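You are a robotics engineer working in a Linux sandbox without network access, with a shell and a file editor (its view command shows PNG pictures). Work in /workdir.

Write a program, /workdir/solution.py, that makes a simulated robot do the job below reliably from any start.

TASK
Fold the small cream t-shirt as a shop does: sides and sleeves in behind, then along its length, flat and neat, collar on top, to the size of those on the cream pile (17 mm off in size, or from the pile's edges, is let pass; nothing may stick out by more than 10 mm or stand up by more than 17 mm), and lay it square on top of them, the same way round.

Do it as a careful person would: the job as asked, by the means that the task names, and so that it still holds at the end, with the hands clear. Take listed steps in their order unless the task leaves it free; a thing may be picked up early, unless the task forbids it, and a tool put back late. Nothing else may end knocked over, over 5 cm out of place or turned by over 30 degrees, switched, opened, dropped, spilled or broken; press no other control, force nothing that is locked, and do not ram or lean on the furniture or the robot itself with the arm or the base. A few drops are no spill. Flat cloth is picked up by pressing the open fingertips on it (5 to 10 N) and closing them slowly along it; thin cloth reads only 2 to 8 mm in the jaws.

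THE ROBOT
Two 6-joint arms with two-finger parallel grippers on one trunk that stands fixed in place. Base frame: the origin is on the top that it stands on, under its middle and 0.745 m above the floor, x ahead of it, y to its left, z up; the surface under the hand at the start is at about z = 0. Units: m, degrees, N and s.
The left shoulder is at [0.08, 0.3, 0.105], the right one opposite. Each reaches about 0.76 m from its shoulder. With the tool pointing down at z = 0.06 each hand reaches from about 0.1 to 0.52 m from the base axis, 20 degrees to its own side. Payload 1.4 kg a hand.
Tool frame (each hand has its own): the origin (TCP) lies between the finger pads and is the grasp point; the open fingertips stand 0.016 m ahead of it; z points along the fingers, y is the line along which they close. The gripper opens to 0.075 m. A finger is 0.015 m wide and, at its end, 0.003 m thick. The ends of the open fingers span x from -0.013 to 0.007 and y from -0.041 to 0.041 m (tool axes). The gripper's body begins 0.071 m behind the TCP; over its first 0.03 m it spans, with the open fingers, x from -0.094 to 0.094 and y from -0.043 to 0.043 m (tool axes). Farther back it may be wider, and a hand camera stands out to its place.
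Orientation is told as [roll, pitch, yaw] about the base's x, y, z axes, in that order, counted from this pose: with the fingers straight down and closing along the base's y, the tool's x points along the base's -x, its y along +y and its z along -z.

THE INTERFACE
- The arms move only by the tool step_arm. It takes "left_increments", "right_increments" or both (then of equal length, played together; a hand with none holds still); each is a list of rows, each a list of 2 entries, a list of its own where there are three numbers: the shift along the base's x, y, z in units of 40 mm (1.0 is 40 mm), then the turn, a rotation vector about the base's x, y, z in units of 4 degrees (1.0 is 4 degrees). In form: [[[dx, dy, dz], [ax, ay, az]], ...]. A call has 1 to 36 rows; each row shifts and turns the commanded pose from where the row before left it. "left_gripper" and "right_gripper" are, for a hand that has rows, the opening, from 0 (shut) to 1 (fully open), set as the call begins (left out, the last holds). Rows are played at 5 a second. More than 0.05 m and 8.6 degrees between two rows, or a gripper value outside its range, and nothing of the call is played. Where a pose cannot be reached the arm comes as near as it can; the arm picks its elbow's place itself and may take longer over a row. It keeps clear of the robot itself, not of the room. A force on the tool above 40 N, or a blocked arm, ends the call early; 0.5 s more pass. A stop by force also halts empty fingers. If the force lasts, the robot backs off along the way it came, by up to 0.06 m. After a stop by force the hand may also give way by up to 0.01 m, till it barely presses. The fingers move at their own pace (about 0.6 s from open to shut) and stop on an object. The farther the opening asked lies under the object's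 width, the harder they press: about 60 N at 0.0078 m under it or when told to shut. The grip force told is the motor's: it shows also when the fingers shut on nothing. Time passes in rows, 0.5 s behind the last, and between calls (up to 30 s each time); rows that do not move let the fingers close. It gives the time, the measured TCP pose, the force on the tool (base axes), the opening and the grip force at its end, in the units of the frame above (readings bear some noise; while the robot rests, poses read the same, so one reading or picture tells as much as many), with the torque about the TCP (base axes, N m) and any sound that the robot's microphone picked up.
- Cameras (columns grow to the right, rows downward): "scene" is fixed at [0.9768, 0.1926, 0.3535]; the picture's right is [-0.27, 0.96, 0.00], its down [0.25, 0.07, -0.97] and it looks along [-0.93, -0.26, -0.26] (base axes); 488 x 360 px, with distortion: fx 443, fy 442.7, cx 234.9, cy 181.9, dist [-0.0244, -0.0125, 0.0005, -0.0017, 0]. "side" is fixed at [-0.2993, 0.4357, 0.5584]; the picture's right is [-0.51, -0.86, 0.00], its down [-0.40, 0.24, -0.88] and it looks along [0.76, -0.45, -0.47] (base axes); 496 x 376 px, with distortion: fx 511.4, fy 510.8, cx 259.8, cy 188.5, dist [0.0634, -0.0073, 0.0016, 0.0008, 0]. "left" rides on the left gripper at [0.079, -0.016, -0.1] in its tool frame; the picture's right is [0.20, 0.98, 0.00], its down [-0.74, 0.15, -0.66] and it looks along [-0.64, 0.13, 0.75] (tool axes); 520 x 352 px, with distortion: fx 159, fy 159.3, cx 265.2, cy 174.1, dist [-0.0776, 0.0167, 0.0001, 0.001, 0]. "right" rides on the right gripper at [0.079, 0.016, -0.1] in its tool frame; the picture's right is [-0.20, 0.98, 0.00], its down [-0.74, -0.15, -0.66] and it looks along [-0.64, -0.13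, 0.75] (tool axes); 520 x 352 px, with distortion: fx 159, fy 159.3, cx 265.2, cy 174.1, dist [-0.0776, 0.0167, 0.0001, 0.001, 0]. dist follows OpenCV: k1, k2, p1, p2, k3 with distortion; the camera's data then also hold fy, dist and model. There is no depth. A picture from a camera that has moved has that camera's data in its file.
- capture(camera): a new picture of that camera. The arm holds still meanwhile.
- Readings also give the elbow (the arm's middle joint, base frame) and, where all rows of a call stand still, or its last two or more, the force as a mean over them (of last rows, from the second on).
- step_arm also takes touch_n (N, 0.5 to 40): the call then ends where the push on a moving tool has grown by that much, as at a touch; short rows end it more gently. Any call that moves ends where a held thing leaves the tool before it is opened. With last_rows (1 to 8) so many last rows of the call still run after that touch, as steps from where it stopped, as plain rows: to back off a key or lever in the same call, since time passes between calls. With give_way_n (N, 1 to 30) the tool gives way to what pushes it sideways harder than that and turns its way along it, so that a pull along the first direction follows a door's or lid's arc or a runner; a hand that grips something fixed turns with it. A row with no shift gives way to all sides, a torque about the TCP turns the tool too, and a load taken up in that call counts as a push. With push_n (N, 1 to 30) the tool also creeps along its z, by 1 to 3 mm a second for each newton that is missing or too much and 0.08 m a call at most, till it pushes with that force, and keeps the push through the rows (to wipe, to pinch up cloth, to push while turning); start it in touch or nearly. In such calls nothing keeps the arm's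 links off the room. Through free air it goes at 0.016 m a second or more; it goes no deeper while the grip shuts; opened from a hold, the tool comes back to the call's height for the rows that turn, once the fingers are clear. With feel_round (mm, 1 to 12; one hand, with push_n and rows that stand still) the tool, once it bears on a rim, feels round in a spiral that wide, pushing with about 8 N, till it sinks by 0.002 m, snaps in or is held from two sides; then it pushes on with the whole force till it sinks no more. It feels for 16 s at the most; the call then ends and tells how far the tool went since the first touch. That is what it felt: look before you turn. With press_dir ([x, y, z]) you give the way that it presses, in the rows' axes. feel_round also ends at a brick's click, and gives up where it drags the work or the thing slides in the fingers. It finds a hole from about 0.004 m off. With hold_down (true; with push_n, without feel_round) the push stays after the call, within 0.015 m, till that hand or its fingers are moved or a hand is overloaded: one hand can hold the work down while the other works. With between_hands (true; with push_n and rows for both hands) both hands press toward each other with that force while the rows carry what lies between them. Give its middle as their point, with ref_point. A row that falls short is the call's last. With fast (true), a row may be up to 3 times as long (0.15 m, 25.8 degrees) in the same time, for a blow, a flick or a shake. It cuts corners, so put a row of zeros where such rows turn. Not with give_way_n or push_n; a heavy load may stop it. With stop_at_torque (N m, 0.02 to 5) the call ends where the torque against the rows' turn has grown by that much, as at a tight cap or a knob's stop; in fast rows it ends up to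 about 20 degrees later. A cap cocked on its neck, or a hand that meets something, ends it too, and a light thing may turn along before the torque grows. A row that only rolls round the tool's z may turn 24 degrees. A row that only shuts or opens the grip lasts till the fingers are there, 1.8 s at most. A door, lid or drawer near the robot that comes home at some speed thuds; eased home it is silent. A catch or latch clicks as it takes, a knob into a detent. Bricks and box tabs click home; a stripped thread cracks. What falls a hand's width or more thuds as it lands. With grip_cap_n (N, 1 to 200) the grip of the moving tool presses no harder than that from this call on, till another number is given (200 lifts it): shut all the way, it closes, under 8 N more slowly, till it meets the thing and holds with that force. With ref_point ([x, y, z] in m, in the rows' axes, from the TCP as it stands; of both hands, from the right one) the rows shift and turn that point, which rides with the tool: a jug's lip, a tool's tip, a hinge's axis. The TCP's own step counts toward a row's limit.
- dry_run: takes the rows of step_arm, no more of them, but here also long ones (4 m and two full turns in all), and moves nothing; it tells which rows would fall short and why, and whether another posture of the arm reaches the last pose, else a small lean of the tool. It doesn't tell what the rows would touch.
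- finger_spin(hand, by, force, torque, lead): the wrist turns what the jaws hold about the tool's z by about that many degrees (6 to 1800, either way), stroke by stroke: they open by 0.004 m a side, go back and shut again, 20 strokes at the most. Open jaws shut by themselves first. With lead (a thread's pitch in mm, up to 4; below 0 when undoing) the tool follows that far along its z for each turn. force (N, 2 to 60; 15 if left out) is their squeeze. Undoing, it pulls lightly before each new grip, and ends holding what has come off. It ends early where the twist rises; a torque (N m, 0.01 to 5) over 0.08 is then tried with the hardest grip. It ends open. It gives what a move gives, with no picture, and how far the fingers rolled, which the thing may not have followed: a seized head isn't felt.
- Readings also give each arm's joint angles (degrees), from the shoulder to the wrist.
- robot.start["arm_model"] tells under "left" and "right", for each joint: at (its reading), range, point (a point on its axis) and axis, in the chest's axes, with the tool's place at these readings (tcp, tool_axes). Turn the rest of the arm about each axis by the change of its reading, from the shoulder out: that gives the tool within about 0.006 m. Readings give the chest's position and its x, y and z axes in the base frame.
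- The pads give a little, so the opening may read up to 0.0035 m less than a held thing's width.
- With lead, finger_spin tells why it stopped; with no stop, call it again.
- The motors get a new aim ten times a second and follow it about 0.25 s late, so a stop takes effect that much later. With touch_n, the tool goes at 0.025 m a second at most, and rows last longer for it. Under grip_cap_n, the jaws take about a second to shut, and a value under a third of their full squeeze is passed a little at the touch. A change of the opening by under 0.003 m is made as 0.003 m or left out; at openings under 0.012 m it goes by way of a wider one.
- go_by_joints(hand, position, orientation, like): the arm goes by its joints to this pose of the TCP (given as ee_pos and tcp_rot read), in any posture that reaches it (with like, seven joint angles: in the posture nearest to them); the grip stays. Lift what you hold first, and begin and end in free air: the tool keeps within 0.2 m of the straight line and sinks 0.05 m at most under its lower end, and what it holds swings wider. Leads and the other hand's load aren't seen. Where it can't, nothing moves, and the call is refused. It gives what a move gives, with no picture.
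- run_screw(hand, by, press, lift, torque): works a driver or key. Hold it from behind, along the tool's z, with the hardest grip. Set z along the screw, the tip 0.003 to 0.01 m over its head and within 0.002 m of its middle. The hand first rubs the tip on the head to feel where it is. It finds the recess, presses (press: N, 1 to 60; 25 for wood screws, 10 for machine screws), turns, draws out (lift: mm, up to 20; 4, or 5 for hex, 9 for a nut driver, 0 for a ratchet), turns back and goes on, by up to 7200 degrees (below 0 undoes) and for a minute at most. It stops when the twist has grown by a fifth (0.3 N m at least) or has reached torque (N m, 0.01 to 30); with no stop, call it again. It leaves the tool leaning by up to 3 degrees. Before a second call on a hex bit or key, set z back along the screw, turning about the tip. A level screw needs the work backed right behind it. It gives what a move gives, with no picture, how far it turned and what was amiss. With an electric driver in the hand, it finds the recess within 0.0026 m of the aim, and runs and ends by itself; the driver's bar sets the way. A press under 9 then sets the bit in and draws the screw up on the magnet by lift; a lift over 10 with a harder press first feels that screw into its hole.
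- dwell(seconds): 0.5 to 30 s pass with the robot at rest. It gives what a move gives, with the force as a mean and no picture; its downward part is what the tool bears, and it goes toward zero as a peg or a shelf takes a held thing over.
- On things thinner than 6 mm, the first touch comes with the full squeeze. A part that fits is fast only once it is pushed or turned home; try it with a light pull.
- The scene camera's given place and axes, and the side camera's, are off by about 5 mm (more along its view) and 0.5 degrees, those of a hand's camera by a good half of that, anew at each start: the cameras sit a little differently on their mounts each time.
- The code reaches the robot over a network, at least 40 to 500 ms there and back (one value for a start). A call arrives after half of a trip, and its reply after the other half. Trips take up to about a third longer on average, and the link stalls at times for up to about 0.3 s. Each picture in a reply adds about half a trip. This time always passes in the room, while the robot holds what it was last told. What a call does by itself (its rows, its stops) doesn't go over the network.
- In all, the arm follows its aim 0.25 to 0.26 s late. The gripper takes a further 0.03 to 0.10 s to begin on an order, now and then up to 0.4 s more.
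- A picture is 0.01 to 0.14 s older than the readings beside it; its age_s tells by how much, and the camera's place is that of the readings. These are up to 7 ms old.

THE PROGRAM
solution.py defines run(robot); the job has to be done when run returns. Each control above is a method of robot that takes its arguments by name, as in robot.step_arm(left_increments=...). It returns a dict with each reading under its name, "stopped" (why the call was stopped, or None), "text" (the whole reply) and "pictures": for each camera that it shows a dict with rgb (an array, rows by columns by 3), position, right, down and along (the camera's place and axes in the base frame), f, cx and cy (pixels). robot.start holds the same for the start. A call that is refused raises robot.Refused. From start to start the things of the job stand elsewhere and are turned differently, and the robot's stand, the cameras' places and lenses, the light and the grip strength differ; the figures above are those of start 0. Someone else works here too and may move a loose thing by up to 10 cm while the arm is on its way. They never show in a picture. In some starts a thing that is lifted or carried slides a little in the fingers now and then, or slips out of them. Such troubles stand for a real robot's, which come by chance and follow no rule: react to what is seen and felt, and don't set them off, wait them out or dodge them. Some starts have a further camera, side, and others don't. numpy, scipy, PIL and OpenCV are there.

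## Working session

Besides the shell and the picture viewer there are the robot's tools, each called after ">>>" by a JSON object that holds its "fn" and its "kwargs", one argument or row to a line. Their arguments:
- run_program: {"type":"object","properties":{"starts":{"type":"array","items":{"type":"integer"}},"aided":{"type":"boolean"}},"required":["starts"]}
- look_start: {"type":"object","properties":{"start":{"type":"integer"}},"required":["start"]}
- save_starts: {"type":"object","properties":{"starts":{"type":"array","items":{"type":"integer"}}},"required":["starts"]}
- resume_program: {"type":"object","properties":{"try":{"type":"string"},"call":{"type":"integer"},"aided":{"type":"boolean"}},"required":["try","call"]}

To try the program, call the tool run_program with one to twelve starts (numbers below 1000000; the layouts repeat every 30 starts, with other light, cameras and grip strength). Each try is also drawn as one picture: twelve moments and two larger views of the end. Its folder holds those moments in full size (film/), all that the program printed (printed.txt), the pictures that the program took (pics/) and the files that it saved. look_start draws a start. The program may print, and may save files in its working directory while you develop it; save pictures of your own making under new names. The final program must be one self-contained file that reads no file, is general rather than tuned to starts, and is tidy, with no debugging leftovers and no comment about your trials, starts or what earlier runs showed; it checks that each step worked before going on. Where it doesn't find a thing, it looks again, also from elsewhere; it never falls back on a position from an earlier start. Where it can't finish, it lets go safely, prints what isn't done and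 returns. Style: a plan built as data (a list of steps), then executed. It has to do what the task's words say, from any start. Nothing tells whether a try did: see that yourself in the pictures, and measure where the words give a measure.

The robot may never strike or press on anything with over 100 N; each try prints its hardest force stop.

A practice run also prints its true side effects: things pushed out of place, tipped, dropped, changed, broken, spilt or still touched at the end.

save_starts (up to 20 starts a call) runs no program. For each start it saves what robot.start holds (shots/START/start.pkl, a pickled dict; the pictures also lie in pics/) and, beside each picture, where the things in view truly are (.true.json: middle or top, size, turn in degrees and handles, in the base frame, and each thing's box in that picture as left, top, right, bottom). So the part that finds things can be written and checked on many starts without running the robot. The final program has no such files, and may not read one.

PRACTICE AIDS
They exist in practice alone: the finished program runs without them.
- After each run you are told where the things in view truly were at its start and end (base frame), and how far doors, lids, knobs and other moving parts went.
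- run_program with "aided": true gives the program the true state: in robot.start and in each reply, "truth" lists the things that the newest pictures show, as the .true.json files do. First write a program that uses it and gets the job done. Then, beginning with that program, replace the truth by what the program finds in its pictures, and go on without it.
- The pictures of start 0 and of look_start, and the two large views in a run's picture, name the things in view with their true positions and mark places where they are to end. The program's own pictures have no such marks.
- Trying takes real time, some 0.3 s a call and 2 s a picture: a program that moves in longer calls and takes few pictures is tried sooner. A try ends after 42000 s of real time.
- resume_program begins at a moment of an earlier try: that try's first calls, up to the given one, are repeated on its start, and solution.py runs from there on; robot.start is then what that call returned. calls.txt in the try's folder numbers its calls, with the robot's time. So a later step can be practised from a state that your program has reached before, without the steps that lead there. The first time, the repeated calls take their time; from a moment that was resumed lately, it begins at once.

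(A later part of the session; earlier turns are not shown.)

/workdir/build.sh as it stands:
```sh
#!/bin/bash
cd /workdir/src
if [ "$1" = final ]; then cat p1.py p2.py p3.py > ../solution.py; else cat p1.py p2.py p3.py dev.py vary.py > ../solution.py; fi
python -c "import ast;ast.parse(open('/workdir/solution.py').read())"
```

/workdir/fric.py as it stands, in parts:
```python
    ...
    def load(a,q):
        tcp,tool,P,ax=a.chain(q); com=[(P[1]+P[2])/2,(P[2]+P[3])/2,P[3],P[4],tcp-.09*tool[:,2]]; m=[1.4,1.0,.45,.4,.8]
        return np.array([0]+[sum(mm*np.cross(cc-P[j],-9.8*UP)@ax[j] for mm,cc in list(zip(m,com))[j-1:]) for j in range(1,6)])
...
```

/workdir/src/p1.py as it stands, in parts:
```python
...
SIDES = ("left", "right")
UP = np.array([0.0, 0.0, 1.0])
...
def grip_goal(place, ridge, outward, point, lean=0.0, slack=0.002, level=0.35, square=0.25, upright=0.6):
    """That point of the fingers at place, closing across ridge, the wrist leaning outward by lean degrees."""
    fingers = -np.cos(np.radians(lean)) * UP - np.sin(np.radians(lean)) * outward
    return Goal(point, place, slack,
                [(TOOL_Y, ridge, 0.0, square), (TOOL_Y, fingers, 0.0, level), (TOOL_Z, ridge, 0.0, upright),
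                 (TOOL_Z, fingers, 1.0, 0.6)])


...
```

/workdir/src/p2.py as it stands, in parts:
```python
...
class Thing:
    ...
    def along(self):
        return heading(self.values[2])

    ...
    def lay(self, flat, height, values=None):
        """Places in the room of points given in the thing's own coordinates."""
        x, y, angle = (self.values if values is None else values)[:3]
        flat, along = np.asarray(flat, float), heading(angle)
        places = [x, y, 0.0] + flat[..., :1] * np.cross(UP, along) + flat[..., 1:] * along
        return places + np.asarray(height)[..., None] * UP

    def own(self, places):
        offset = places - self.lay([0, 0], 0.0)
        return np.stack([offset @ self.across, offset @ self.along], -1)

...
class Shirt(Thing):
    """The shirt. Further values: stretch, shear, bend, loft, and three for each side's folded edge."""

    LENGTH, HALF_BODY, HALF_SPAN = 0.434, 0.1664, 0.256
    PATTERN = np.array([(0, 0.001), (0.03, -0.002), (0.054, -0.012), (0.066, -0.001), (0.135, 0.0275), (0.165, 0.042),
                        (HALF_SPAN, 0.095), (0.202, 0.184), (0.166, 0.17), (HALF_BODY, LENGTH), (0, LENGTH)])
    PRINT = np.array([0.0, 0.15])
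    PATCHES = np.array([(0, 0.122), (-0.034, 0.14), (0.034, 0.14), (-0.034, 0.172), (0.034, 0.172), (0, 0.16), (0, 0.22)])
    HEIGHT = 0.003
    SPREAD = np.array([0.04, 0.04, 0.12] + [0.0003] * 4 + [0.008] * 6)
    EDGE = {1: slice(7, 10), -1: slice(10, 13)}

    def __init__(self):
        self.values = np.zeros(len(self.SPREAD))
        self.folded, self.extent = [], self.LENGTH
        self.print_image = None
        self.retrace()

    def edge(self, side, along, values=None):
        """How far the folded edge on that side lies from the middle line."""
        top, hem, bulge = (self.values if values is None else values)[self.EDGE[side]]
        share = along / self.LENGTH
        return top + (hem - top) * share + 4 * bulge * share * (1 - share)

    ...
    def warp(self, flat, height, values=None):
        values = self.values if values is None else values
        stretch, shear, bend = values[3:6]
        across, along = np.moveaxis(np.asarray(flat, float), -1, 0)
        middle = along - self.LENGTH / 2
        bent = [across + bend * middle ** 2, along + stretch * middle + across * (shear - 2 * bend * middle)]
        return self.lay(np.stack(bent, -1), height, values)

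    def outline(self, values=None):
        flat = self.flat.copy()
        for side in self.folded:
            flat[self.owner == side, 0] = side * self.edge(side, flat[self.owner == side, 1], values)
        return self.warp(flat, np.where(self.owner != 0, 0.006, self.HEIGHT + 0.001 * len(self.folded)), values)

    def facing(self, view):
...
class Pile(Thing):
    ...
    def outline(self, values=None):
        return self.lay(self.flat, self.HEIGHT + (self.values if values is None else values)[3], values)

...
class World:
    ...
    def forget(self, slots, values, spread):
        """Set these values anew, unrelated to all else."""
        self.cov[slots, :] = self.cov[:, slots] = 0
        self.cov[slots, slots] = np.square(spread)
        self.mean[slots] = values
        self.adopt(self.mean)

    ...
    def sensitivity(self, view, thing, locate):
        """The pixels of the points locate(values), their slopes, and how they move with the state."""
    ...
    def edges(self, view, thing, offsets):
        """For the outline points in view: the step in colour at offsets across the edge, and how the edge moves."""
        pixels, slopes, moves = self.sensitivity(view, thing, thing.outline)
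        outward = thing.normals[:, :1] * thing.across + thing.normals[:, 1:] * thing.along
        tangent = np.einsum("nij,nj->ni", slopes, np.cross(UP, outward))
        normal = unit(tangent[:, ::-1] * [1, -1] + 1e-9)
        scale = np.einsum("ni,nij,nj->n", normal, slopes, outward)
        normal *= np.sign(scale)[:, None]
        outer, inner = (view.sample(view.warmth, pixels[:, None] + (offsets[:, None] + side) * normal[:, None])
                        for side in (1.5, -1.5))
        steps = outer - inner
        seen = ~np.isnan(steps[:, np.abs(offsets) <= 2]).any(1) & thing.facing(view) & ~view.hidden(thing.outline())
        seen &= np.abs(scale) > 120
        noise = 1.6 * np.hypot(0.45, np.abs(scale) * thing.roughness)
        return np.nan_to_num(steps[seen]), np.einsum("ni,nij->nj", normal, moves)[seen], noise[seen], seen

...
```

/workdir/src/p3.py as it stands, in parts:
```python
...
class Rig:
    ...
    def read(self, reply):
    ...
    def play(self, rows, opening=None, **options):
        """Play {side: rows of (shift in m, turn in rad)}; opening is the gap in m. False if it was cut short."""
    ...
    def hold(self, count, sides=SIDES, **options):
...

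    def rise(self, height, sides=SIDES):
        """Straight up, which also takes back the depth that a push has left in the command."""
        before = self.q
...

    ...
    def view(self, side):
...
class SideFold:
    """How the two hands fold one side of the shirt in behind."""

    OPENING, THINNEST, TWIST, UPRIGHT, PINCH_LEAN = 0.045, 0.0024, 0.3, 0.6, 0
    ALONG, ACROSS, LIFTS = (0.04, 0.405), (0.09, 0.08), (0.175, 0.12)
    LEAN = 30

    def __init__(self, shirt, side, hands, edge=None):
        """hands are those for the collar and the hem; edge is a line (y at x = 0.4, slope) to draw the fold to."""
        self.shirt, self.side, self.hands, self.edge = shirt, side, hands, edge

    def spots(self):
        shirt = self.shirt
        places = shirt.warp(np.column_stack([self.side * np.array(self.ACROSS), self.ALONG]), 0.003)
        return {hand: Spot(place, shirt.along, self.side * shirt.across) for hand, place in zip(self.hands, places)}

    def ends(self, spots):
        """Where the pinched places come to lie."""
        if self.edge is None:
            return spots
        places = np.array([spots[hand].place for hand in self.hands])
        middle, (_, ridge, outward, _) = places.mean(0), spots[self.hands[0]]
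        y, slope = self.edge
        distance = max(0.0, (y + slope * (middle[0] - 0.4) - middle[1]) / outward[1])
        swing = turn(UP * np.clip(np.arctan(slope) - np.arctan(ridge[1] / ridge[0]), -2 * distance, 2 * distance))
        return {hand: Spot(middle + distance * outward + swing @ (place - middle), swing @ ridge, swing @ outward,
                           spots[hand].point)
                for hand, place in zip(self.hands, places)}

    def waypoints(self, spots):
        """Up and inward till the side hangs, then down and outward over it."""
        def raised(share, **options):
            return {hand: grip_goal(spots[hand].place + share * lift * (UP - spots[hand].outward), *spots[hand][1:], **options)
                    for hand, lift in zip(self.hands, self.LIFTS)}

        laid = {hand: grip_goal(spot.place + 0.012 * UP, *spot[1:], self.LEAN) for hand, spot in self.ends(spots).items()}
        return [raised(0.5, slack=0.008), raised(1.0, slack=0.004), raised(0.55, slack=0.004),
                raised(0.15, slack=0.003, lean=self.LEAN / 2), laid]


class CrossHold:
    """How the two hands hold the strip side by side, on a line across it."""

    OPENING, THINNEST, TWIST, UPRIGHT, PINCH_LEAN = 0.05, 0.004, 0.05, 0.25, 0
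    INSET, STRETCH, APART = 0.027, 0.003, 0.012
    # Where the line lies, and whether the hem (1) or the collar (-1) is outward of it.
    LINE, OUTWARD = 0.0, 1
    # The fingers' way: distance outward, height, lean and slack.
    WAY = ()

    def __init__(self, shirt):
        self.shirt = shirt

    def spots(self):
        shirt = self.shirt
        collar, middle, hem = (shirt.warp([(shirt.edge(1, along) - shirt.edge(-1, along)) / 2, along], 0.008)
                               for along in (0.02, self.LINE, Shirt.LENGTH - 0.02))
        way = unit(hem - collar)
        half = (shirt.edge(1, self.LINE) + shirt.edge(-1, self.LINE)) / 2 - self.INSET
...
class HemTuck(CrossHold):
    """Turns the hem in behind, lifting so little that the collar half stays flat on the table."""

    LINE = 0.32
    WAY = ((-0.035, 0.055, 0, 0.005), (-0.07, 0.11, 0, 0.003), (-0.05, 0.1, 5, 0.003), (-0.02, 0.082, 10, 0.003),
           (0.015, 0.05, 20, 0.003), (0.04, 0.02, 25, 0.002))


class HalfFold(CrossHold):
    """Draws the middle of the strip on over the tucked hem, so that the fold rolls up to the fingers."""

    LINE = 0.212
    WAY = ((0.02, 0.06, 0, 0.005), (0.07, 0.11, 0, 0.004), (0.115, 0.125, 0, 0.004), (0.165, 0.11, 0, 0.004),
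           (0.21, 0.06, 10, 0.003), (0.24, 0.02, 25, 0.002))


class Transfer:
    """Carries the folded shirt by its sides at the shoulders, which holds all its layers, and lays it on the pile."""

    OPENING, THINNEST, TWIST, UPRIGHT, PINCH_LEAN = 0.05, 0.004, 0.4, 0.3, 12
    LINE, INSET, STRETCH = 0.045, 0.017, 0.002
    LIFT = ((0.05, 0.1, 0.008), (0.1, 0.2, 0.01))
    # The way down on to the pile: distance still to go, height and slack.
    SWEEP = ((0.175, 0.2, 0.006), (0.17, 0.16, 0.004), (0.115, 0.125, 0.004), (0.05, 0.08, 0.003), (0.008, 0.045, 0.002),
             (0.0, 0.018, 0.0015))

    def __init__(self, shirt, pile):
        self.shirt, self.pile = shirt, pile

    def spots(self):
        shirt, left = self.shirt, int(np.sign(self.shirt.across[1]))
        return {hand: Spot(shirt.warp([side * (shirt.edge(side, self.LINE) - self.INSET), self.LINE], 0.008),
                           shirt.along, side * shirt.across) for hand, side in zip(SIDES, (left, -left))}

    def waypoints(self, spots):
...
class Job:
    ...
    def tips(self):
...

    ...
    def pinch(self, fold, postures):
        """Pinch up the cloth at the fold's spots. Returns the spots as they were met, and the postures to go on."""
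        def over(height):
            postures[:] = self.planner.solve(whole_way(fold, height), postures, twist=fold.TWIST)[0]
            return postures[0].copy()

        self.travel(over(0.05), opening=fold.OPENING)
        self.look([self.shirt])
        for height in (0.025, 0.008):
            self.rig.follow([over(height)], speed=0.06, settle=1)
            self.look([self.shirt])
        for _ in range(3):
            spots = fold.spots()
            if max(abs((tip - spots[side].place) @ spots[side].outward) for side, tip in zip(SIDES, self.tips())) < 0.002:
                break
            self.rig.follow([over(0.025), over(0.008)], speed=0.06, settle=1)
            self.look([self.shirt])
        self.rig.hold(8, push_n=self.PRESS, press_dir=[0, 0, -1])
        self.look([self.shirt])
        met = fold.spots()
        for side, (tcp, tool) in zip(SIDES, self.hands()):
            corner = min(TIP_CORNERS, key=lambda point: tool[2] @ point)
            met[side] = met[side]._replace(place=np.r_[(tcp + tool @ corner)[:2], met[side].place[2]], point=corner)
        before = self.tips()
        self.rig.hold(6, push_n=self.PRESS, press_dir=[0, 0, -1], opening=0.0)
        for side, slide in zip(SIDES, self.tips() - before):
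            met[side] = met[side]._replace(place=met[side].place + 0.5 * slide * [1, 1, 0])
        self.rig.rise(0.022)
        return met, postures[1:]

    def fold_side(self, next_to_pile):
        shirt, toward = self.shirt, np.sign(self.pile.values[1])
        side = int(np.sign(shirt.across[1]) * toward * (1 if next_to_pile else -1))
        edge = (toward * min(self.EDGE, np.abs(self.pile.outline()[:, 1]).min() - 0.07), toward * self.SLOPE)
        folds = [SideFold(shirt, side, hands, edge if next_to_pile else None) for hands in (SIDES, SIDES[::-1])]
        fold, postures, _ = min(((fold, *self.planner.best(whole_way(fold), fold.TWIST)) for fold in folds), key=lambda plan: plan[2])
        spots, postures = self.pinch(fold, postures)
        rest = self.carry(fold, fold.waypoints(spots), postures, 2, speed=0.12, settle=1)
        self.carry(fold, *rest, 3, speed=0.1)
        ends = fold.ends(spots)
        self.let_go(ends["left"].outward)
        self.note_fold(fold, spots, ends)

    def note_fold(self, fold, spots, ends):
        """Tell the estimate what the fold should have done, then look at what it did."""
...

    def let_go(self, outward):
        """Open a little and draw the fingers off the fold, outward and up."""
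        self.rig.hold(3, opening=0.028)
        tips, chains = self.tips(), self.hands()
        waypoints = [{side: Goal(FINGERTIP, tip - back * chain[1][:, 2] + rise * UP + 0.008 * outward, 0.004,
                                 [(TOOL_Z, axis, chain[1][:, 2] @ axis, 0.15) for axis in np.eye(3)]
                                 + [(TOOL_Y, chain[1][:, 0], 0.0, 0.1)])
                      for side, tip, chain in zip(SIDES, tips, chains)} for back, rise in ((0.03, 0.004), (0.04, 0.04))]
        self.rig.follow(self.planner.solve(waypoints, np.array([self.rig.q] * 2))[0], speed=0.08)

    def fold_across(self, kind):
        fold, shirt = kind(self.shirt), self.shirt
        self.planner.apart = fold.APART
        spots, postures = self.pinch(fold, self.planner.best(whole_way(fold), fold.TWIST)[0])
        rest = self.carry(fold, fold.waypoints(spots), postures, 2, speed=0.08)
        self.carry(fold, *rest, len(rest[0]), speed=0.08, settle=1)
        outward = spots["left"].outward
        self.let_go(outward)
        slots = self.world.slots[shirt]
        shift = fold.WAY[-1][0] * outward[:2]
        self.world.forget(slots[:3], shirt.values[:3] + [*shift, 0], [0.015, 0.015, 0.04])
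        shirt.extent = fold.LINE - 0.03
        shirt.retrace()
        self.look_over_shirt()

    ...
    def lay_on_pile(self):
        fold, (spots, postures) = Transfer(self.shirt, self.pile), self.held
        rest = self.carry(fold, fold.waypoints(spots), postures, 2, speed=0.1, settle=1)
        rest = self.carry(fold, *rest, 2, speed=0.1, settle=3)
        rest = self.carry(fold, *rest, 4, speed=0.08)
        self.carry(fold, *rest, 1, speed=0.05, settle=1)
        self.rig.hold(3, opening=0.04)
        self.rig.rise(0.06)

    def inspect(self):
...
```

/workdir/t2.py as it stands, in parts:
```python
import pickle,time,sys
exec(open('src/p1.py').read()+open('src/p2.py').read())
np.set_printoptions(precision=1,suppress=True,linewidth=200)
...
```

View /workdir/v/a.jpg

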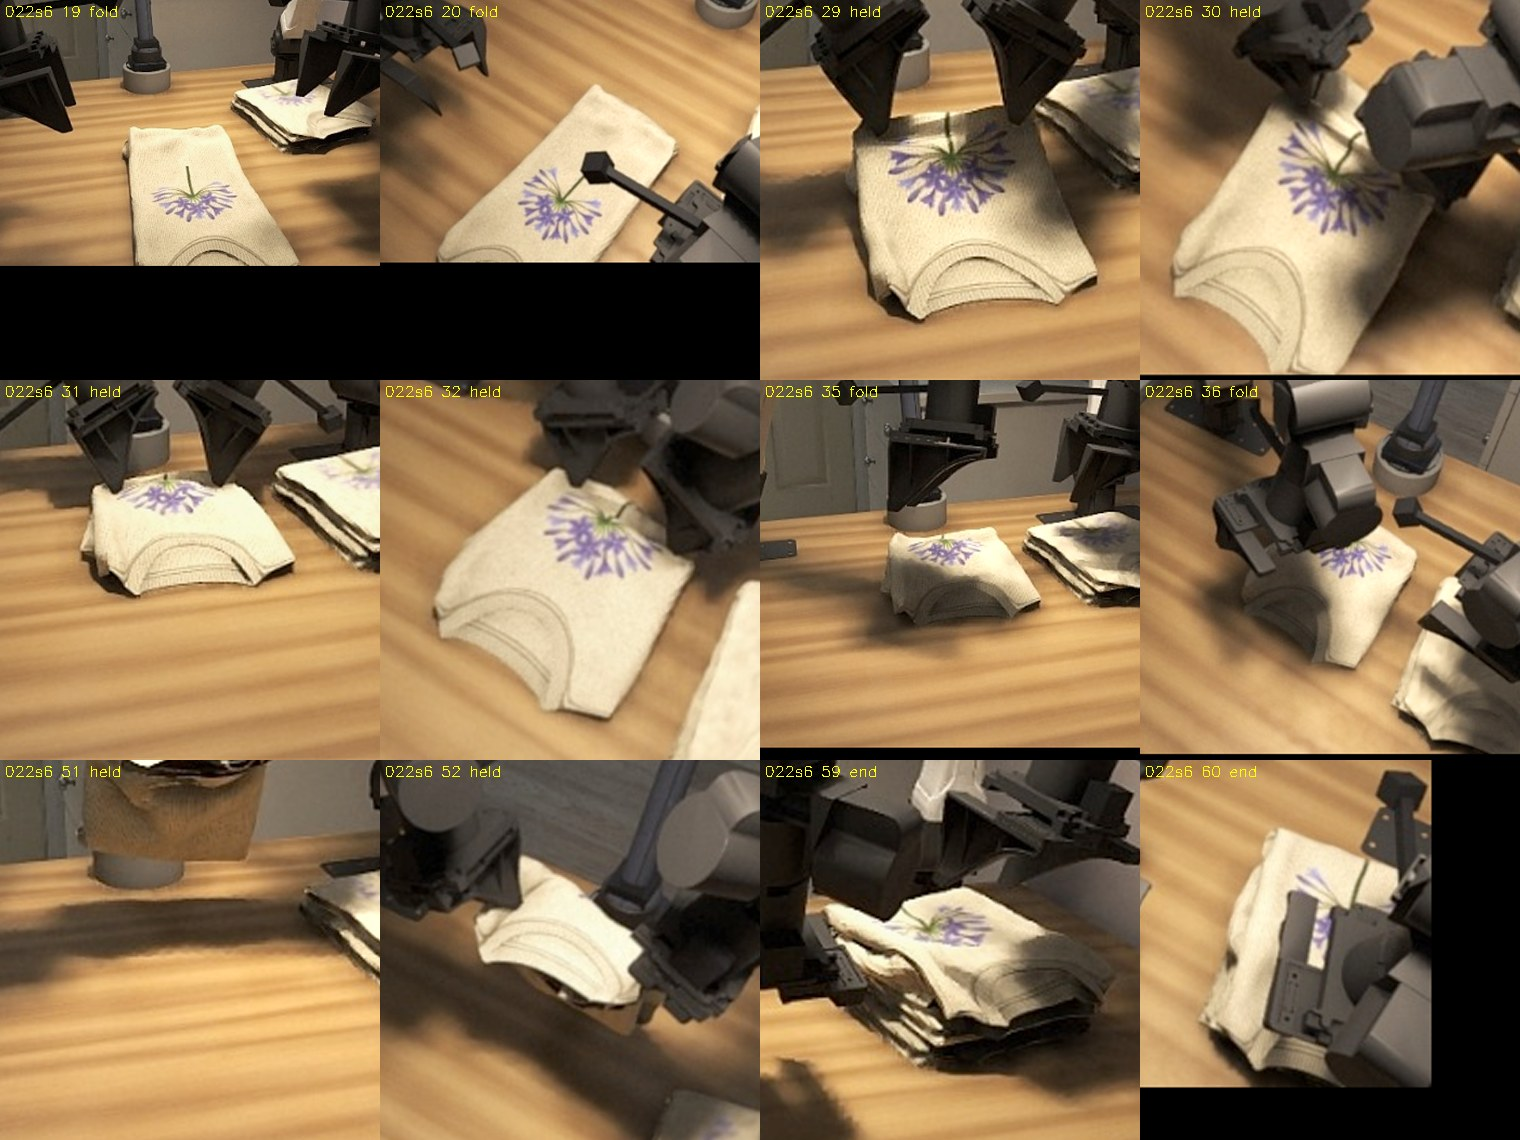

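```bash
cd /workdir && cp -r src src_022 && python - <<'EOF'
import re
p=open('src/p2.py').read()
p=p.replace('''"""The shirt. Further values: stretch, shear, bend, loft, and three for each side's folded edge."""''','''"""The shirt. Further values: stretch, shear, bend, loft, three for each side's folded edge, and their thickness."""''')
p=p.replace('''    HEIGHT = 0.003
    SPREAD = np.array([0.04, 0.04, 0.12] + [0.0003] * 4 + [0.008] * 6)''','''    HEIGHT, ROLL = 0.003, 0.006
    SPREAD = np.array([0.04, 0.04, 0.12] + [0.0003] * 4 + [0.008] * 6 + [0.003])''')
p=p.replace('''    def outline(self, values=None):
        flat = self.flat.copy()
        for side in self.folded:
            flat[self.owner == side, 0] = side * self.edge(side, flat[self.owner == side, 1], values)
        return self.warp(flat, np.where(self.owner != 0, 0.006, self.HEIGHT + 0.001 * len(self.folded)), values)
''','''    def outline(self, values=None, eye=UP):
        """Points of the outline; a folded edge is round, so its outline depends on where the eye is."""
        values = self.values if values is None else values
        flat, rolled = self.flat.copy(), self.owner != 0
        for side in self.folded:
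            flat[self.owner == side, 0] = side * self.edge(side, flat[self.owner == side, 1], values)
        slant = np.arctan2(((flat - self.own(eye)) * self.normals).sum(-1), eye[2])
        flat += (rolled * self.ROLL * (np.cos(slant) - 1))[:, None] * self.normals
        height = self.ROLL * (1 + np.sin(slant)) + (slant > 0) * values[13]
        return self.warp(flat, np.where(rolled, height, self.HEIGHT + 0.001 * len(self.folded) + 0.4 * (slant > 0) * values[13]), values)
''')
p=p.replace('''    def outline(self, values=None):
        return self.lay(self.flat,''','''    def outline(self, values=None, eye=UP):
        return self.lay(self.flat,''')
p=p.replace("self.sensitivity(view, thing, thing.outline)","self.sensitivity(view, thing, lambda values: thing.outline(values, view.place))")
open('src/p2.py','w').write(p)

p=open('src/p3.py').read()
p=p.replace('''    ALONG, ACROSS, LIFTS = (0.04, 0.405), (0.09, 0.08), (0.175, 0.12)
    LEAN = 30

    def __init__(self, shirt, side, hands, edge=None):
        """hands are those for the collar and the hem; edge is a line (y at x = 0.4, slope) to draw the fold to."""
        self.shirt, self.side, self.hands, self.edge = shirt, side, hands, edge
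''','''    ALONG, ACROSS, LIFTS = (0.04, 0.405), (0.091, 0.083), (0.175, 0.12)
    LEAN, SLIDE, COLLAR_AT, MOST_SHIFT = 30, 0.0195, 0.64, 0.1

    def __init__(self, shirt, side, hands, edge=None):
        """hands are those for the collar and the hem; edge is a line (y at x = 0.4, slope) to draw the fold to."""
        self.shirt, self.side, self.hands, self.edge = shirt, side, hands, edge
        self.slide = self.SLIDE if shirt.folded else 0.0
''')
p=p.replace('''        if self.edge is None:
            return spots
''','''        if self.edge is None:
            shift = np.clip(self.COLLAR_AT - self.shirt.values[0], 0, self.MOST_SHIFT) * (self.shirt.along[0] < 0)
            return {hand: spot._replace(place=spot.place - shift * spot.ridge) for hand, spot in spots.items()}
''')
p=p.replace('''        laid = {hand: grip_goal(spot.place + 0.012 * UP, *spot[1:], self.LEAN) for hand, spot in self.ends(spots).items()}
        return [raised(0.5, slack=0.008), raised(1.0, slack=0.004), raised(0.55, slack=0.004),
                raised(0.15, slack=0.003, lean=self.LEAN / 2), laid]
''','''        laid = {hand: grip_goal(spot.place + 0.012 * UP, *spot[1:], self.LEAN) for hand, spot in self.ends(spots).items()}
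        return [raised(0.5, slack=0.008), raised(1.0, slack=0.004), raised(0.55, slack=0.004),
                raised(0.12, slack=0.003, lean=self.LEAN / 2), laid]
''')
p=p.replace('''    # The fingers' way: distance outward, height, lean and slack.
    WAY = ()
''','''    # The fingers' way: distance outward, height, lean and slack.
    WAY = ()
    slide = 0.0
''')
p=p.replace('''             (0.0, 0.018, 0.0015))
''','''             (0.0, 0.018, 0.0015))
    slide = 0.0
''')
p=p.replace('''        before = self.tips()
        self.rig.hold(6, push_n=self.PRESS, press_dir=[0, 0, -1], opening=0.0)
        for side, slide in zip(SIDES, self.tips() - before):
            met[side] = met[side]._replace(place=met[side].place + 0.5 * slide * [1, 1, 0])
        self.rig.rise(0.022)
        return met, postures[1:]
''','''        pressed = self.tips()
        fold.met = dict(met)
        if fold.slide:
            self.rig.play({side: [[-fold.slide / 3 * met[side].outward, np.zeros(3)]] * 3 for side in SIDES},
                          push_n=self.PRESS, press_dir=[0, 0, -1])
        slid = self.tips()
        self.rig.hold(6, push_n=self.PRESS, press_dir=[0, 0, -1], opening=0.0)
        for side, shift in zip(SIDES, (self.tips() + slid) / 2 - pressed):
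            met[side] = met[side]._replace(place=met[side].place + shift * [1, 1, 0])
        self.rig.rise(0.022)
        return met, postures[1:]
''')
p=p.replace('''        self.let_go(ends["left"].outward)
        self.note_fold(fold, spots, ends)

    def note_fold(self, fold, spots, ends):''','''        self.let_go(ends)
        self.note_fold(fold, fold.met, ends)

    def note_fold(self, fold, spots, ends):''')
p=p.replace('''    def let_go(self, outward):
        """Open a little and draw the fingers off the fold, outward and up."""
        self.rig.hold(3, opening=0.028)''','''    def let_go(self, spots, opening=0.028):
        """Open a little and draw the fingers off the fold, outward and up."""
        self.rig.hold(3, opening=opening)''')
p=p.replace("rise * UP + 0.008 * outward, 0.004","rise * UP + 0.008 * spots[side].outward, 0.004")
p=p.replace('''        self.let_go(outward)
        slots = self.world.slots[shirt]
        shift = fold.WAY[-1][0] * outward[:2]
        self.world.forget(slots[:3], shirt.values[:3] + [*shift, 0], [0.015, 0.015, 0.04])
''','''        self.let_go(spots)
        values = shirt.values.copy()
        values[:2] += (fold.WAY[-1][0] + 0.008) * outward[:2]
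        values[[6, 13]] += fold.THICKENING
        self.world.forget(self.world.slots[shirt], values, [0.015, 0.015, 0.04, 0.005, 0.015, 0.02, 0.004] + [0.004, 0.004, 0.003] * 2 + [0.004])
''')
p=p.replace('''    LINE = 0.32
''','''    LINE, THICKENING = 0.32, (0.0, 0.0)
''').replace('''    LINE = 0.212
''','''    LINE, THICKENING = 0.212, (0.01, 0.014)
''')
p=p.replace('''        self.rig.hold(3, opening=0.04)
        self.rig.rise(0.06)
''','''        self.let_go(spots, opening=0.036)
''')
open('src/p3.py','w').write(p)
EOF
export OMP_NUM_THREADS=1 OPENBLAS_NUM_THREADS=1; ./build.sh; time timeout 560 python sim.py v/sim.pkl $(seq 0 29)
```

```text
0 aa12@1 self84@7 lim4@2 e10 e10 e10 H x632 e10 ln-9-32 |e10 l+32+6 p+85+48 |e10 l+36+9 p+24+3
1 aa12@2 self18@4 lim4@2 e10 e10 e10 H x154 e10 ln+7+12 |e3 l-20+40 p-45+3 |e3 l+7+28 p-11-2
2 aa19@2 self44@1 lim4@2 e10 e10 e10 H x591 e10 ln-9-18 |e10 l+33-5 p+71+29 |e10 l+32+8 p+16-1
3 aa14@1 self16@4 lim4@7 e10 e10 e10 H x144 e10 ln+6+12 |e11 l-12+39 p-40-17 |e10 l-4+38 p-12-22
4 aa15@1 self15@4 lim4@7 e10 e10 e10 H x144 e10 ln+6+12 |e11 l+3+36 p-31-11 |e10 l+9+34 p-9-14
5 aa21@1 self36@5 lim4@2 e10 e10 e10 H x145 e10 ln-12+13 |e3 l-28+40 p-25+12 |e3 l+9+25 p-5+1
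6 aa13@2 self17@4 lim3@7 e10 e10 e10 H x149 e10 ln+7+12 |e11 l+12+30 p-56-3 |e10 l+13+26 p-14-4
7 aa14@1 self27@4 lim4@2 e10 e10 e10 H x140 e10 ln-25+12 |e3 l-20+44 p-39-2 |e3 l+8+34 p-10-6
8 aa20@1 self11@4 lim4@2 e10 e10 e10 H x142 e10 ln+7+12 |e3 l-23+47 p-29-4 |e3 l+2+37 p-5-8
9 aa22@2 self15@4 lim4@7 e10 e10 e10 H x144 e10 ln+6+12 |e11 l-4+34 p-39-11 |e10 l+6+28 p-9-16
10 aa14@1 self40@4 lim4@7 e10 e10 e10 H x145 e10 ln-12+13 |e11 l-2+46 p-26-23 |e10 l-4+45 p-9-32
11 aa16@2 self35@4 lim4@7 e10 e10 e10 H x142 e10 ln-18+12 |e10 l+8+41 p-26-32 |e10 l-4+49 p-14-40
12 aa14@2 self60@1 lim4@2 e10 e10 e10 H x610 e10 ln-7-24 |e10 l+53-17 p+57+65 |e10 l+39-27 p+9+19
13 aa13@1 self12@4 lim3@7 e10 e10 e10 H x142 e10 ln+7+12 |e11 l-16+37 p-38-6 |e10 l-5+28 p-8-8
14 aa20@1 self15@4 lim3@7 e10 e10 e10 H x144 e10 ln+6+12 |e11 l-8+32 p-43+1 |e10 l+13+25 p-10-2
15 aa15@2 self55@1 lim4@2 e10 e10 e10 H x588 e10 ln-11-13 |e10 l+41-3 p+85+37 |e10 l+41+0 p+22-1
16 aa16@1 self14@4 lim4@7 e10 e10 e3 H x144 e10 ln+7+12 |e11 l-5+31 p-43+2 |e10 l+14+24 p-10-1
17 aa15@1 self15@4 lim4@7 e10 e10 e10 H x144 e10 ln+6+12 |e10 l+19+32 p-41-24 |e10 l-3+32 p-24-32
18 aa15@2 self9@4 lim4@7 e10 e10 e10 H x139 e10 ln+12+7 |e4 l-24+45 p-28-3 |e3 l-6+36 p-4-8
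19 aa10@1 self21@5 lim4@7 e10 e10 e10 H x127 e10 ln+11-34 |e3 l-22+39 p-42+9 |e3 l+6+26 p-6+0
20 aa15@2 self75@1 lim4@2 e10 e10 e10 H x610 e10 ln-3-30 |e10 l+26+24 p+74+36 |e10 l+30+22 p+19-3
21 aa14@2 self25@5 lim4@7 e10 e10 e10 H x140 e10 ln+12-26 |e11 l-12+37 p-44-12 |e10 l-4+36 p-12-17
22 aa17@1 self40@4 lim4@2 e10 e10 e10 H x145 e10 ln-12+13 |e3 l-26+46 p-32+2 |e3 l+6+33 p-11-3
23 aa15@1 self15@4 lim3@7 e10 e10 e10 H x144 e10 ln+6+12 |e12 l-19+38 p-36-9 |e10 l-3+31 p-9-12
24 aa16@2 self32@5 lim4@2 e10 e10 e10 H x142 e10 ln-16+12 |e3 l-21+44 p-36-4 |e3 l-6+36 p-6-8
25 aa14@1 self15@4 lim4@7 e10 e10 e10 H x144 e10 ln+6+12 |e11 l+2+33 p-45-10 |e10 l+5+32 p-11-12
26 aa14@2 self29@4 lim4@7 e10 e10 e10 H x141 e10 ln-22+12 |e11 l-14+37 p-35-9 |e10 l-4+29 p-8-11
27 aa16@1 self15@4 lim3@7 e10 e10 e10 H x144 e10 ln+6+12 |e11 l+6+32 p-50-9 |e10 l+5+31 p-13-11
28 aa14@1 self10@4 lim4@7 e10 e10 e10 H x141 e10 ln+12+6 |e10 l+7+34 p-31-40 |e10 l-5+31 p-21-58
29 aa19@2 self55@1 lim4@2 e10 e10 e10 H x617 e10 ln-5-29 |e10 l+17+5 p+89+39 |e10 l+29+12 p+30-2
real	3m54.591s
user	3m52.008s
sys	0m0.663s
```

>>> {"fn": "run_program", "kwargs": {
  "starts": [1,7,9,12,18,20,11,17],
  "aided": true
}}

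```text
start 1: the program ran to its end; ended at 295 s after 167 calls; force stops 0; side effects: none; picture: runs/023_start1/film.png
truly, at the start (base frame, m): small cream t-shirt middle [0.431, -0.182, 0.002], its own corners (two of the hem, then the upper outer ends) [[0.222, 0.012, 0.002], [0.181, -0.318, 0.002], [0.513, -0.446, 0.003], [0.576, 0.054, 0.003]], the middle of its top edge [0.632, -0.207, 0.002], 100% lying open; folded cream t-shirt middle [0.364, 0.249, 0.031], turned -106.0 degrees; folded cream t-shirt middle [0.36, 0.242, 0.01], turned -109.0 degrees; paper offcut middle [0.28, -0.63, 0.015], its own corners [[0.223, -0.595, 0.015], [0.218, -0.655, 0.015], [0.337, -0.665, 0.015], [0.342, -0.605, 0.015]], 100% lying open
truly, at the end (base frame, m): small cream t-shirt middle [0.36, 0.228, 0.061], its own corners (two of the hem, then the upper outer ends) [[0.291, 0.222, 0.05], [0.238, 0.244, 0.005], [0.317, 0.24, 0.049], [0.387, 0.276, 0.044]], the middle of its top edge [0.437, 0.222, 0.043], 24% lying open; folded cream t-shirt middle [0.364, 0.25, 0.031], turned -105.0 degrees; folded cream t-shirt middle [0.36, 0.242, 0.01], turned -109.0 degrees
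truly, parts that move: desk fan vanes turns from 0 (shut) to 180 (open) degrees: 0 at the start, 0 to 0 on the way, 0 at the end

start 7: the program ran to its end; ended at 234 s after 168 calls; force stops 0; side effects: none; picture: runs/023_start7/film.png
truly, at the start (base frame, m): small cream t-shirt middle [0.381, -0.123, 0.002], its own corners (two of the hem, then the upper outer ends) [[0.127, 0.006, 0.002], [0.177, -0.323, 0.002], [0.532, -0.355, 0.003], [0.456, 0.144, 0.003]], the middle of its top edge [0.582, -0.092, 0.002], 100% lying open; folded cream t-shirt middle [0.358, 0.298, 0.031], turned -99.0 degrees; folded cream t-shirt middle [0.355, 0.284, 0.01], turned -101.0 degrees; desk fan middle [0.602, -0.595, 0.215], turned -20.0 degrees; paper offcut middle [0.18, -0.58, 0.015], its own corners [[0.123, -0.545, 0.015], [0.118, -0.605, 0.015], [0.237, -0.615, 0.015], [0.242, -0.555, 0.015]], 100% lying open; desk fan speed dial middle [0.578, -0.661, 0.062], turned to 0.0 degrees (shut 0.0, open 120.0); desk fan vanes middle [0.587, -0.635, 0.28], turned to 0.0 degrees (shut 0.0, open 180.0)
truly, at the end (base frame, m): small cream t-shirt middle [0.301, 0.263, 0.049], its own corners (two of the hem, then the upper outer ends) [[0.321, 0.158, 0.008], [0.174, 0.21, 0.04], [0.298, 0.264, 0.059], [0.304, 0.383, 0.055]], the middle of its top edge [0.428, 0.291, 0.043], 34% lying open; folded cream t-shirt middle [0.358, 0.298, 0.031], turned -99.0 degrees; folded cream t-shirt middle [0.355, 0.284, 0.01], turned -101.0 degrees
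truly, parts that move: desk fan speed dial turns from 0 (shut) to 120 (open) degrees: 0 at the start, 0 to 0 on the way, 0 at the end; desk fan vanes turns from 0 (shut) to 180 (open) degrees: 0 at the start, 0 to 0 on the way, 0 at the end

start 9: the program ran to its end; ended at 210 s after 154 calls; force stops 0; side effects: none; picture: runs/023_start9/film.png
truly, at the start (base frame, m): small cream t-shirt middle [0.396, -0.146, 0.002], its own corners (two of the hem, then the upper outer ends) [[0.183, 0.044, 0.002], [0.148, -0.287, 0.002], [0.483, -0.408, 0.003], [0.537, 0.093, 0.003]], the middle of its top edge [0.598, -0.167, 0.002], 100% lying open; folded cream t-shirt middle [0.305, 0.273, 0.031], turned -83.0 degrees; folded cream t-shirt middle [0.307, 0.269, 0.01], turned -85.0 degrees; paper offcut middle [0.28, -0.58, 0.015], its own corners [[0.223, -0.545, 0.015], [0.218, -0.605, 0.015], [0.337, -0.615, 0.015], [0.342, -0.555, 0.015]], 100% lying open; desk fan middle [0.702, -0.595, 0.215], turned -20.0 degrees
truly, at the end (base frame, m): small cream t-shirt middle [0.254, 0.221, 0.041], its own corners (two of the hem, then the upper outer ends) [[0.28, 0.142, 0.002], [0.176, 0.085, 0.025], [0.27, 0.211, 0.043], [0.262, 0.341, 0.043]], the middle of its top edge [0.407, 0.276, 0.043], 41% lying open; folded cream t-shirt middle [0.305, 0.273, 0.031], turned -83.0 degrees; folded cream t-shirt middle [0.307, 0.269, 0.01], turned -85.0 degrees
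truly, parts that move: desk fan vanes turns from 0 (shut) to 180 (open) degrees: 0 at the start, 0 to 0 on the way, 0 at the end

start 12: the program ran to its end; ended at 253 s after 153 calls; force stops 0; side effects: none; picture: runs/023_start12/film.png
truly, at the start (base frame, m): small cream t-shirt middle [0.319, 0.065, 0.002], its own corners (two of the hem, then the upper outer ends) [[0.552, -0.1, 0.002], [0.549, 0.233, 0.002], [0.202, 0.316, 0.003], [0.206, -0.188, 0.003]], the middle of its top edge [0.116, 0.064, 0.002], 100% lying open; folded cream t-shirt middle [0.375, -0.373, 0.031], turned 98.0 degrees; folded cream t-shirt middle [0.373, -0.37, 0.01], turned 96.0 degrees; paper offcut middle [0.37, 0.53, 0.015], its own corners [[0.427, 0.495, 0.015], [0.432, 0.555, 0.015], [0.313, 0.565, 0.015], [0.308, 0.505, 0.015]], 100% lying open; blank watercolour sheet middle [0.355, 0.68, 0.015], its own corners [[0.445, 0.625, 0.015], [0.439, 0.744, 0.015], [0.265, 0.735, 0.015], [0.271, 0.616, 0.015]], 100% lying open
truly, at the end (base frame, m): small cream t-shirt middle [0.468, -0.23, 0.027], its own corners (two of the hem, then the upper outer ends) [[0.541, -0.091, 0.006], [0.497, -0.079, 0.002], [0.447, -0.302, 0.047], [0.512, -0.257, 0.001]], the middle of its top edge [0.352, -0.289, 0.043], 35% lying open; folded cream t-shirt middle [0.375, -0.373, 0.031], turned 98.0 degrees; folded cream t-shirt middle [0.373, -0.37, 0.01], turned 96.0 degrees

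start 18: the program ran to its end; ended at 242 s after 162 calls; force stops 0; side effects: none; picture: runs/023_start18/film.png
truly, at the start (base frame, m): small cream t-shirt middle [0.374, -0.066, 0.002], its own corners (two of the hem, then the upper outer ends) [[0.127, 0.075, 0.002], [0.161, -0.256, 0.002], [0.514, -0.306, 0.003], [0.462, 0.196, 0.003]], the middle of its top edge [0.576, -0.046, 0.002], 100% lying open; folded cream t-shirt middle [0.275, 0.348, 0.031], turned -90.0 degrees; folded cream t-shirt middle [0.274, 0.339, 0.01], turned -92.0 degrees; paper offcut middle [0.23, -0.53, 0.015], its own corners [[0.173, -0.495, 0.015], [0.168, -0.555, 0.015], [0.287, -0.565, 0.015], [0.292, -0.505, 0.015]], 100% lying open; desk fan middle [0.652, -0.545, 0.215], turned -20.0 degrees; desk fan speed dial middle [0.628, -0.611, 0.062], turned to 0.0 degrees (shut 0.0, open 120.0); desk fan vanes middle [0.637, -0.585, 0.28], turned to 0.0 degrees (shut 0.0, open 180.0); blank watercolour sheet middle [0.245, -0.68, 0.015], its own corners [[0.155, -0.625, 0.015], [0.161, -0.744, 0.015], [0.335, -0.735, 0.015], [0.329, -0.616, 0.015]], 100% lying open
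truly, at the end (base frame, m): small cream t-shirt middle [0.251, 0.322, 0.057], its own corners (two of the hem, then the upper outer ends) [[0.213, 0.278, 0.049], [0.177, 0.23, 0.009], [0.222, 0.254, 0.023], [0.242, 0.389, 0.043]], the middle of its top edge [0.341, 0.361, 0.043], 27% lying open; folded cream t-shirt middle [0.275, 0.348, 0.031], turned -90.0 degrees; folded cream t-shirt middle [0.274, 0.339, 0.01], turned -92.0 degrees
truly, parts that move: desk fan speed dial turns from 0 (shut) to 120 (open) degrees: 0 at the start, 0 to 0 on the way, 0 at the end; desk fan vanes turns from 0 (shut) to 180 (open) degrees: 0 at the start, 0 to 0 on the way, 0 at the end

start 20: the program ran to its end; ended at 255 s after 153 calls; force stops 0; side effects: none; picture: runs/023_start20/film.png
truly, at the start (base frame, m): small cream t-shirt middle [0.318, 0.12, 0.002], its own corners (two of the hem, then the upper outer ends) [[0.559, -0.033, 0.002], [0.539, 0.299, 0.002], [0.189, 0.365, 0.003], [0.218, -0.139, 0.003]], the middle of its top edge [0.115, 0.108, 0.002], 100% lying open; folded cream t-shirt middle [0.466, -0.206, 0.031], turned 74.0 degrees; folded cream t-shirt middle [0.471, -0.198, 0.01], turned 71.0 degrees; paper offcut middle [0.42, 0.58, 0.015], its own corners [[0.477, 0.545, 0.015], [0.482, 0.605, 0.015], [0.363, 0.615, 0.015], [0.358, 0.555, 0.015]], 100% lying open; blank watercolour sheet middle [0.405, 0.73, 0.015], its own corners [[0.495, 0.675, 0.015], [0.489, 0.794, 0.015], [0.315, 0.785, 0.015], [0.321, 0.666, 0.015]], 100% lying open
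truly, at the end (base frame, m): small cream t-shirt middle [0.544, -0.204, 0.036], its own corners (two of the hem, then the upper outer ends) [[0.552, -0.132, 0.037], [0.647, -0.125, 0.007], [0.559, -0.177, 0.047], [0.498, -0.279, 0.043]], the middle of its top edge [0.377, -0.191, 0.043], 42% lying open; folded cream t-shirt middle [0.466, -0.206, 0.031], turned 74.0 degrees; folded cream t-shirt middle [0.471, -0.198, 0.01], turned 71.0 degrees

start 11: the program ran to its end; ended at 209 s after 156 calls; force stops 0; side effects: none; picture: runs/023_start11/film.png
truly, at the start (base frame, m): small cream t-shirt middle [0.363, -0.091, 0.002], its own corners (two of the hem, then the upper outer ends) [[0.126, 0.068, 0.002], [0.137, -0.264, 0.002], [0.486, -0.339, 0.003], [0.47, 0.165, 0.003]], the middle of its top edge [0.566, -0.084, 0.002], 100% lying open; folded cream t-shirt middle [0.401, 0.331, 0.031], turned -70.0 degrees; folded cream t-shirt middle [0.403, 0.325, 0.01], turned -73.0 degrees; paper offcut middle [0.23, -0.53, 0.015], its own corners [[0.173, -0.495, 0.015], [0.168, -0.555, 0.015], [0.287, -0.565, 0.015], [0.292, -0.505, 0.015]], 100% lying open; desk fan middle [0.652, -0.545, 0.215], turned -20.0 degrees; desk fan speed dial middle [0.628, -0.611, 0.062], turned to 0.0 degrees (shut 0.0, open 120.0); desk fan vanes middle [0.637, -0.585, 0.28], turned to 0.0 degrees (shut 0.0, open 180.0); blank watercolour sheet middle [0.245, -0.68, 0.015], its own corners [[0.155, -0.625, 0.015], [0.161, -0.744, 0.015], [0.335, -0.735, 0.015], [0.329, -0.616, 0.015]], 100% lying open
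truly, at the end (base frame, m): small cream t-shirt middle [0.361, 0.338, 0.056], its own corners (two of the hem, then the upper outer ends) [[0.436, 0.417, 0.046], [0.341, 0.352, 0.046], [0.405, 0.265, 0.042], [0.379, 0.387, 0.043]], the middle of its top edge [0.499, 0.353, 0.043], 33% lying open; folded cream t-shirt middle [0.401, 0.331, 0.031], turned -70.0 degrees; folded cream t-shirt middle [0.403, 0.325, 0.01], turned -73.0 degrees; paper offcut middle [0.23, -0.53, 0.015], its own corners [[0.173, -0.495, 0.015], [0.168, -0.555, 0.015], [0.287, -0.565, 0.015], [0.292, -0.505, 0.015]], 100% lying open
truly, parts that move: desk fan speed dial turns from 0 (shut) to 120 (open) degrees: 0 at the start, 0 to 0 on the way, 0 at the end; desk fan vanes turns from 0 (shut) to 180 (open) degrees: 0 at the start, 0 to 0 on the way, 0 at the end

start 17: the program ran to its end; ended at 289 s after 154 calls; force stops 0; side effects: none; picture: runs/023_start17/film.png
truly, at the start (base frame, m): small cream t-shirt middle [0.363, -0.163, 0.002], its own corners (two of the hem, then the upper outer ends) [[0.124, -0.007, 0.002], [0.139, -0.34, 0.002], [0.489, -0.41, 0.003], [0.466, 0.095, 0.003]], the middle of its top edge [0.566, -0.154, 0.002], 100% lying open; folded cream t-shirt middle [0.302, 0.28, 0.031], turned -58.0 degrees; folded cream t-shirt middle [0.304, 0.269, 0.01], turned -61.0 degrees; paper offcut middle [0.28, -0.58, 0.015], its own corners [[0.223, -0.545, 0.015], [0.218, -0.605, 0.015], [0.337, -0.615, 0.015], [0.342, -0.555, 0.015]], 100% lying open; desk fan middle [0.702, -0.595, 0.215], turned -20.0 degrees
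truly, at the end (base frame, m): small cream t-shirt middle [0.256, 0.213, 0.038], its own corners (two of the hem, then the upper outer ends) [[0.27, 0.104, 0.013], [0.219, 0.046, 0.005], [0.292, 0.182, 0.043], [0.236, 0.303, 0.042]], the middle of its top edge [0.391, 0.329, 0.043], 41% lying open; folded cream t-shirt middle [0.302, 0.28, 0.031], turned -58.0 degrees; folded cream t-shirt middle [0.304, 0.269, 0.01], turned -61.0 degrees
```

```bash
cd /workdir && export OMP_NUM_THREADS=1 OPENBLAS_NUM_THREADS=1 && cat > stage.py <<'EOF'
# truth after each fold (and at the end), in the frame of the neck and the strip's way
import pickle,sys,numpy as np
for d in sys.argv[1:]:
    D=pickle.load(open(d+'/views.pkl','rb')); last=-9; print(d[5:])
    for n,tag,t in D['truth']:
        X=[x for x in t if 'neck' in x]
        if not X or tag not in('fold','end') or n==last+1: continue
        last=n; x=X[0]; O=np.array(x['own_corners']); C=np.array(x['corners']); N=np.array(x['neck'])
        o=np.argsort(np.linalg.norm(C-N,axis=1)); al=(C[o[2:]].mean(0)-N)*[1,1,0]; al/=np.linalg.norm(al); M=np.array([np.cross([0,0,1],al),al,[0,0,1]]); g=lambda p:np.round((p-N*[1,1,0])@M.T*1e3).astype(int)
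        c=g(C[o])[:,:2]; c=np.vstack([c[:2][np.argsort(c[:2,0])],c[2:][np.argsort(c[2:,0])]]); s=lambda P:' '.join(','.join(map(str,p)) for p in P)
        if np.ptp(c[:,0])<270 or tag=='end': print('  %3d N%s a%.0f top%2.0f corn %s hem %s slv %s'%(n,s([np.round(N[:2]*1e3).astype(int)]),np.degrees(np.arctan2(al[1],al[0]))%360,x['top_z']*1e3,s(c),s(g(O[:2])),s(g(O[2:]))))
EOF
python stage.py runs/023_*; grep -c CUT runs/023_*/log.txt; python crop.py v/a.jpg 4 380 $(for s in 1 7 9 11 12 17 18 20; do echo 023s$s:fold:3:scene; done)
```

```text
023_start1
   31 N648,-68 a172 top29 corn -111,24 79,2 -88,424 88,407 hem -42,419,2 16,412,2 slv -31,58,11 -51,80,12
   47 N594,-52 a173 top43 corn -110,25 74,-5 -88,307 88,306 hem -62,223,7 39,226,10 slv -30,59,11 -49,80,11
   63 N347,-19 a174 top45 corn -116,36 84,-5 -85,228 85,188 hem -57,93,17 60,103,5 slv -33,59,9 -51,77,24
   93 N437,222 a173 top99 corn -60,-32 83,-11 -49,197 49,224 hem 18,145,50 3,200,5 slv -3,121,49 -47,56,44
023_start11
   31 N633,-33 a179 top34 corn -90,26 87,2 -80,420 80,422 hem -21,422,2 5,405,6 slv -28,80,4 61,69,1
   47 N584,-27 a181 top52 corn -90,20 87,10 -79,313 79,313 hem -53,251,1 -5,270,5 slv -34,78,5 56,72,1
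   63 N329,-24 a183 top45 corn -113,17 90,9 -81,205 81,217 hem -74,45,9 1,86,14 slv -52,62,23 23,50,1
   87 N499,353 a195 top110 corn -111,13 93,15 -95,211 95,179 hem -78,44,46 -41,153,46 slv 60,114,42 -65,107,43
023_start12
   29 N126,14 a358 top25 corn -103,18 89,4 -84,424 84,420 hem -26,425,2 27,424,2 slv -60,71,7 41,65,1
   45 N189,4 a359 top40 corn -105,19 88,3 -83,302 83,317 hem -52,230,2 44,255,2 slv -61,72,6 41,65,1
   61 N458,2 a1 top41 corn -116,21 88,0 -82,214 82,195 hem -54,51,8 28,61,11 slv -59,63,20 21,47,1
   85 N352,-289 a49 top74 corn -136,53 52,-50 -49,310 49,272 hem -12,273,6 29,254,2 slv -80,53,47 -99,129,1
023_start17
   29 N642,-48 a175 top23 corn -92,15 87,9 -79,426 79,420 hem -20,422,2 19,417,2 slv -62,72,5 6,81,11
   45 N588,-52 a174 top37 corn -96,15 89,10 -81,310 81,310 hem -37,226,4 24,229,4 slv -63,71,5 6,81,11
   61 N344,-36 a171 top38 corn -106,18 89,10 -82,230 82,212 hem -44,59,5 19,68,5 slv -65,65,14 1,75,18
   85 N391,329 a231 top75 corn -89,-17 55,4 -27,358 27,371 hem 49,251,13 46,328,5 slv 17,176,43 -103,118,42
023_start18
   33 N652,-7 a184 top27 corn -90,7 84,3 -80,419 80,416 hem -4,419,2 22,416,2 slv -38,67,5 10,66,14
   51 N594,-22 a182 top47 corn -88,6 85,4 -79,303 79,307 hem -28,235,2 21,224,4 slv -41,68,5 8,65,15
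   67 N342,-36 a182 top41 corn -100,10 84,4 -75,217 75,216 hem -35,69,14 21,55,7 slv -53,62,29 -3,58,20
   91 N341,361 a195 top104 corn -52,-26 95,1 -66,161 66,238 hem 48,145,49 85,192,9 slv 73,142,23 -52,89,43
023_start20
   29 N132,19 a4 top25 corn -88,9 88,2 -80,421 80,417 hem -19,423,2 19,421,2 slv -54,65,8 58,67,3
   45 N196,37 a2 top44 corn -87,9 89,3 -82,316 82,319 hem -50,241,1 20,245,4 slv -55,65,7 58,67,3
   61 N457,49 a1 top38 corn -96,9 88,1 -79,214 79,216 hem -49,43,5 25,67,6 slv -61,65,18 48,54,7
   85 N377,-191 a359 top78 corn -88,-10 83,24 -81,244 81,333 hem 61,174,37 70,269,7 slv 17,182,47 -86,122,43
023_start7
   35 N639,-9 a182 top25 corn -86,12 95,6 -89,425 89,415 hem -43,428,2 15,407,2 slv -37,62,6 52,88,1
   51 N583,-9 a182 top46 corn -85,11 99,8 -89,303 89,319 hem -55,217,5 57,248,5 slv -39,62,6 51,87,1
   67 N330,-16 a182 top47 corn -109,19 102,11 -89,204 89,209 hem -60,191,18 32,86,24 slv -38,59,5 23,68,9
   95 N428,291 a196 top94 corn -85,-9 97,22 -34,283 34,316 hem 97,140,8 6,267,40 slv -11,132,59 -123,93,55
023_start9
   29 N643,-66 a172 top30 corn -84,13 84,1 -82,417 82,416 hem -35,418,2 11,413,1 slv -2,67,17 -24,78,11
   45 N587,-59 a172 top40 corn -92,18 86,4 -82,303 82,298 hem -42,216,5 27,223,4 slv -3,66,17 -24,77,10
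   61 N342,-25 a171 top45 corn -106,20 92,4 -78,203 78,207 hem -44,184,14 19,94,18 slv -16,54,13 -39,66,14
   85 N407,276 a215 top75 corn -97,-25 78,37 -21,356 21,362 hem 38,181,2 26,299,25 slv -24,150,43 -136,82,43
runs/023_start1/log.txt:4
runs/023_start11/log.txt:0
runs/023_start12/log.txt:0
runs/023_start17/log.txt:0
runs/023_start18/log.txt:0
runs/023_start20/log.txt:1
runs/023_start7/log.txt:2
runs/023_start9/log.txt:0
```

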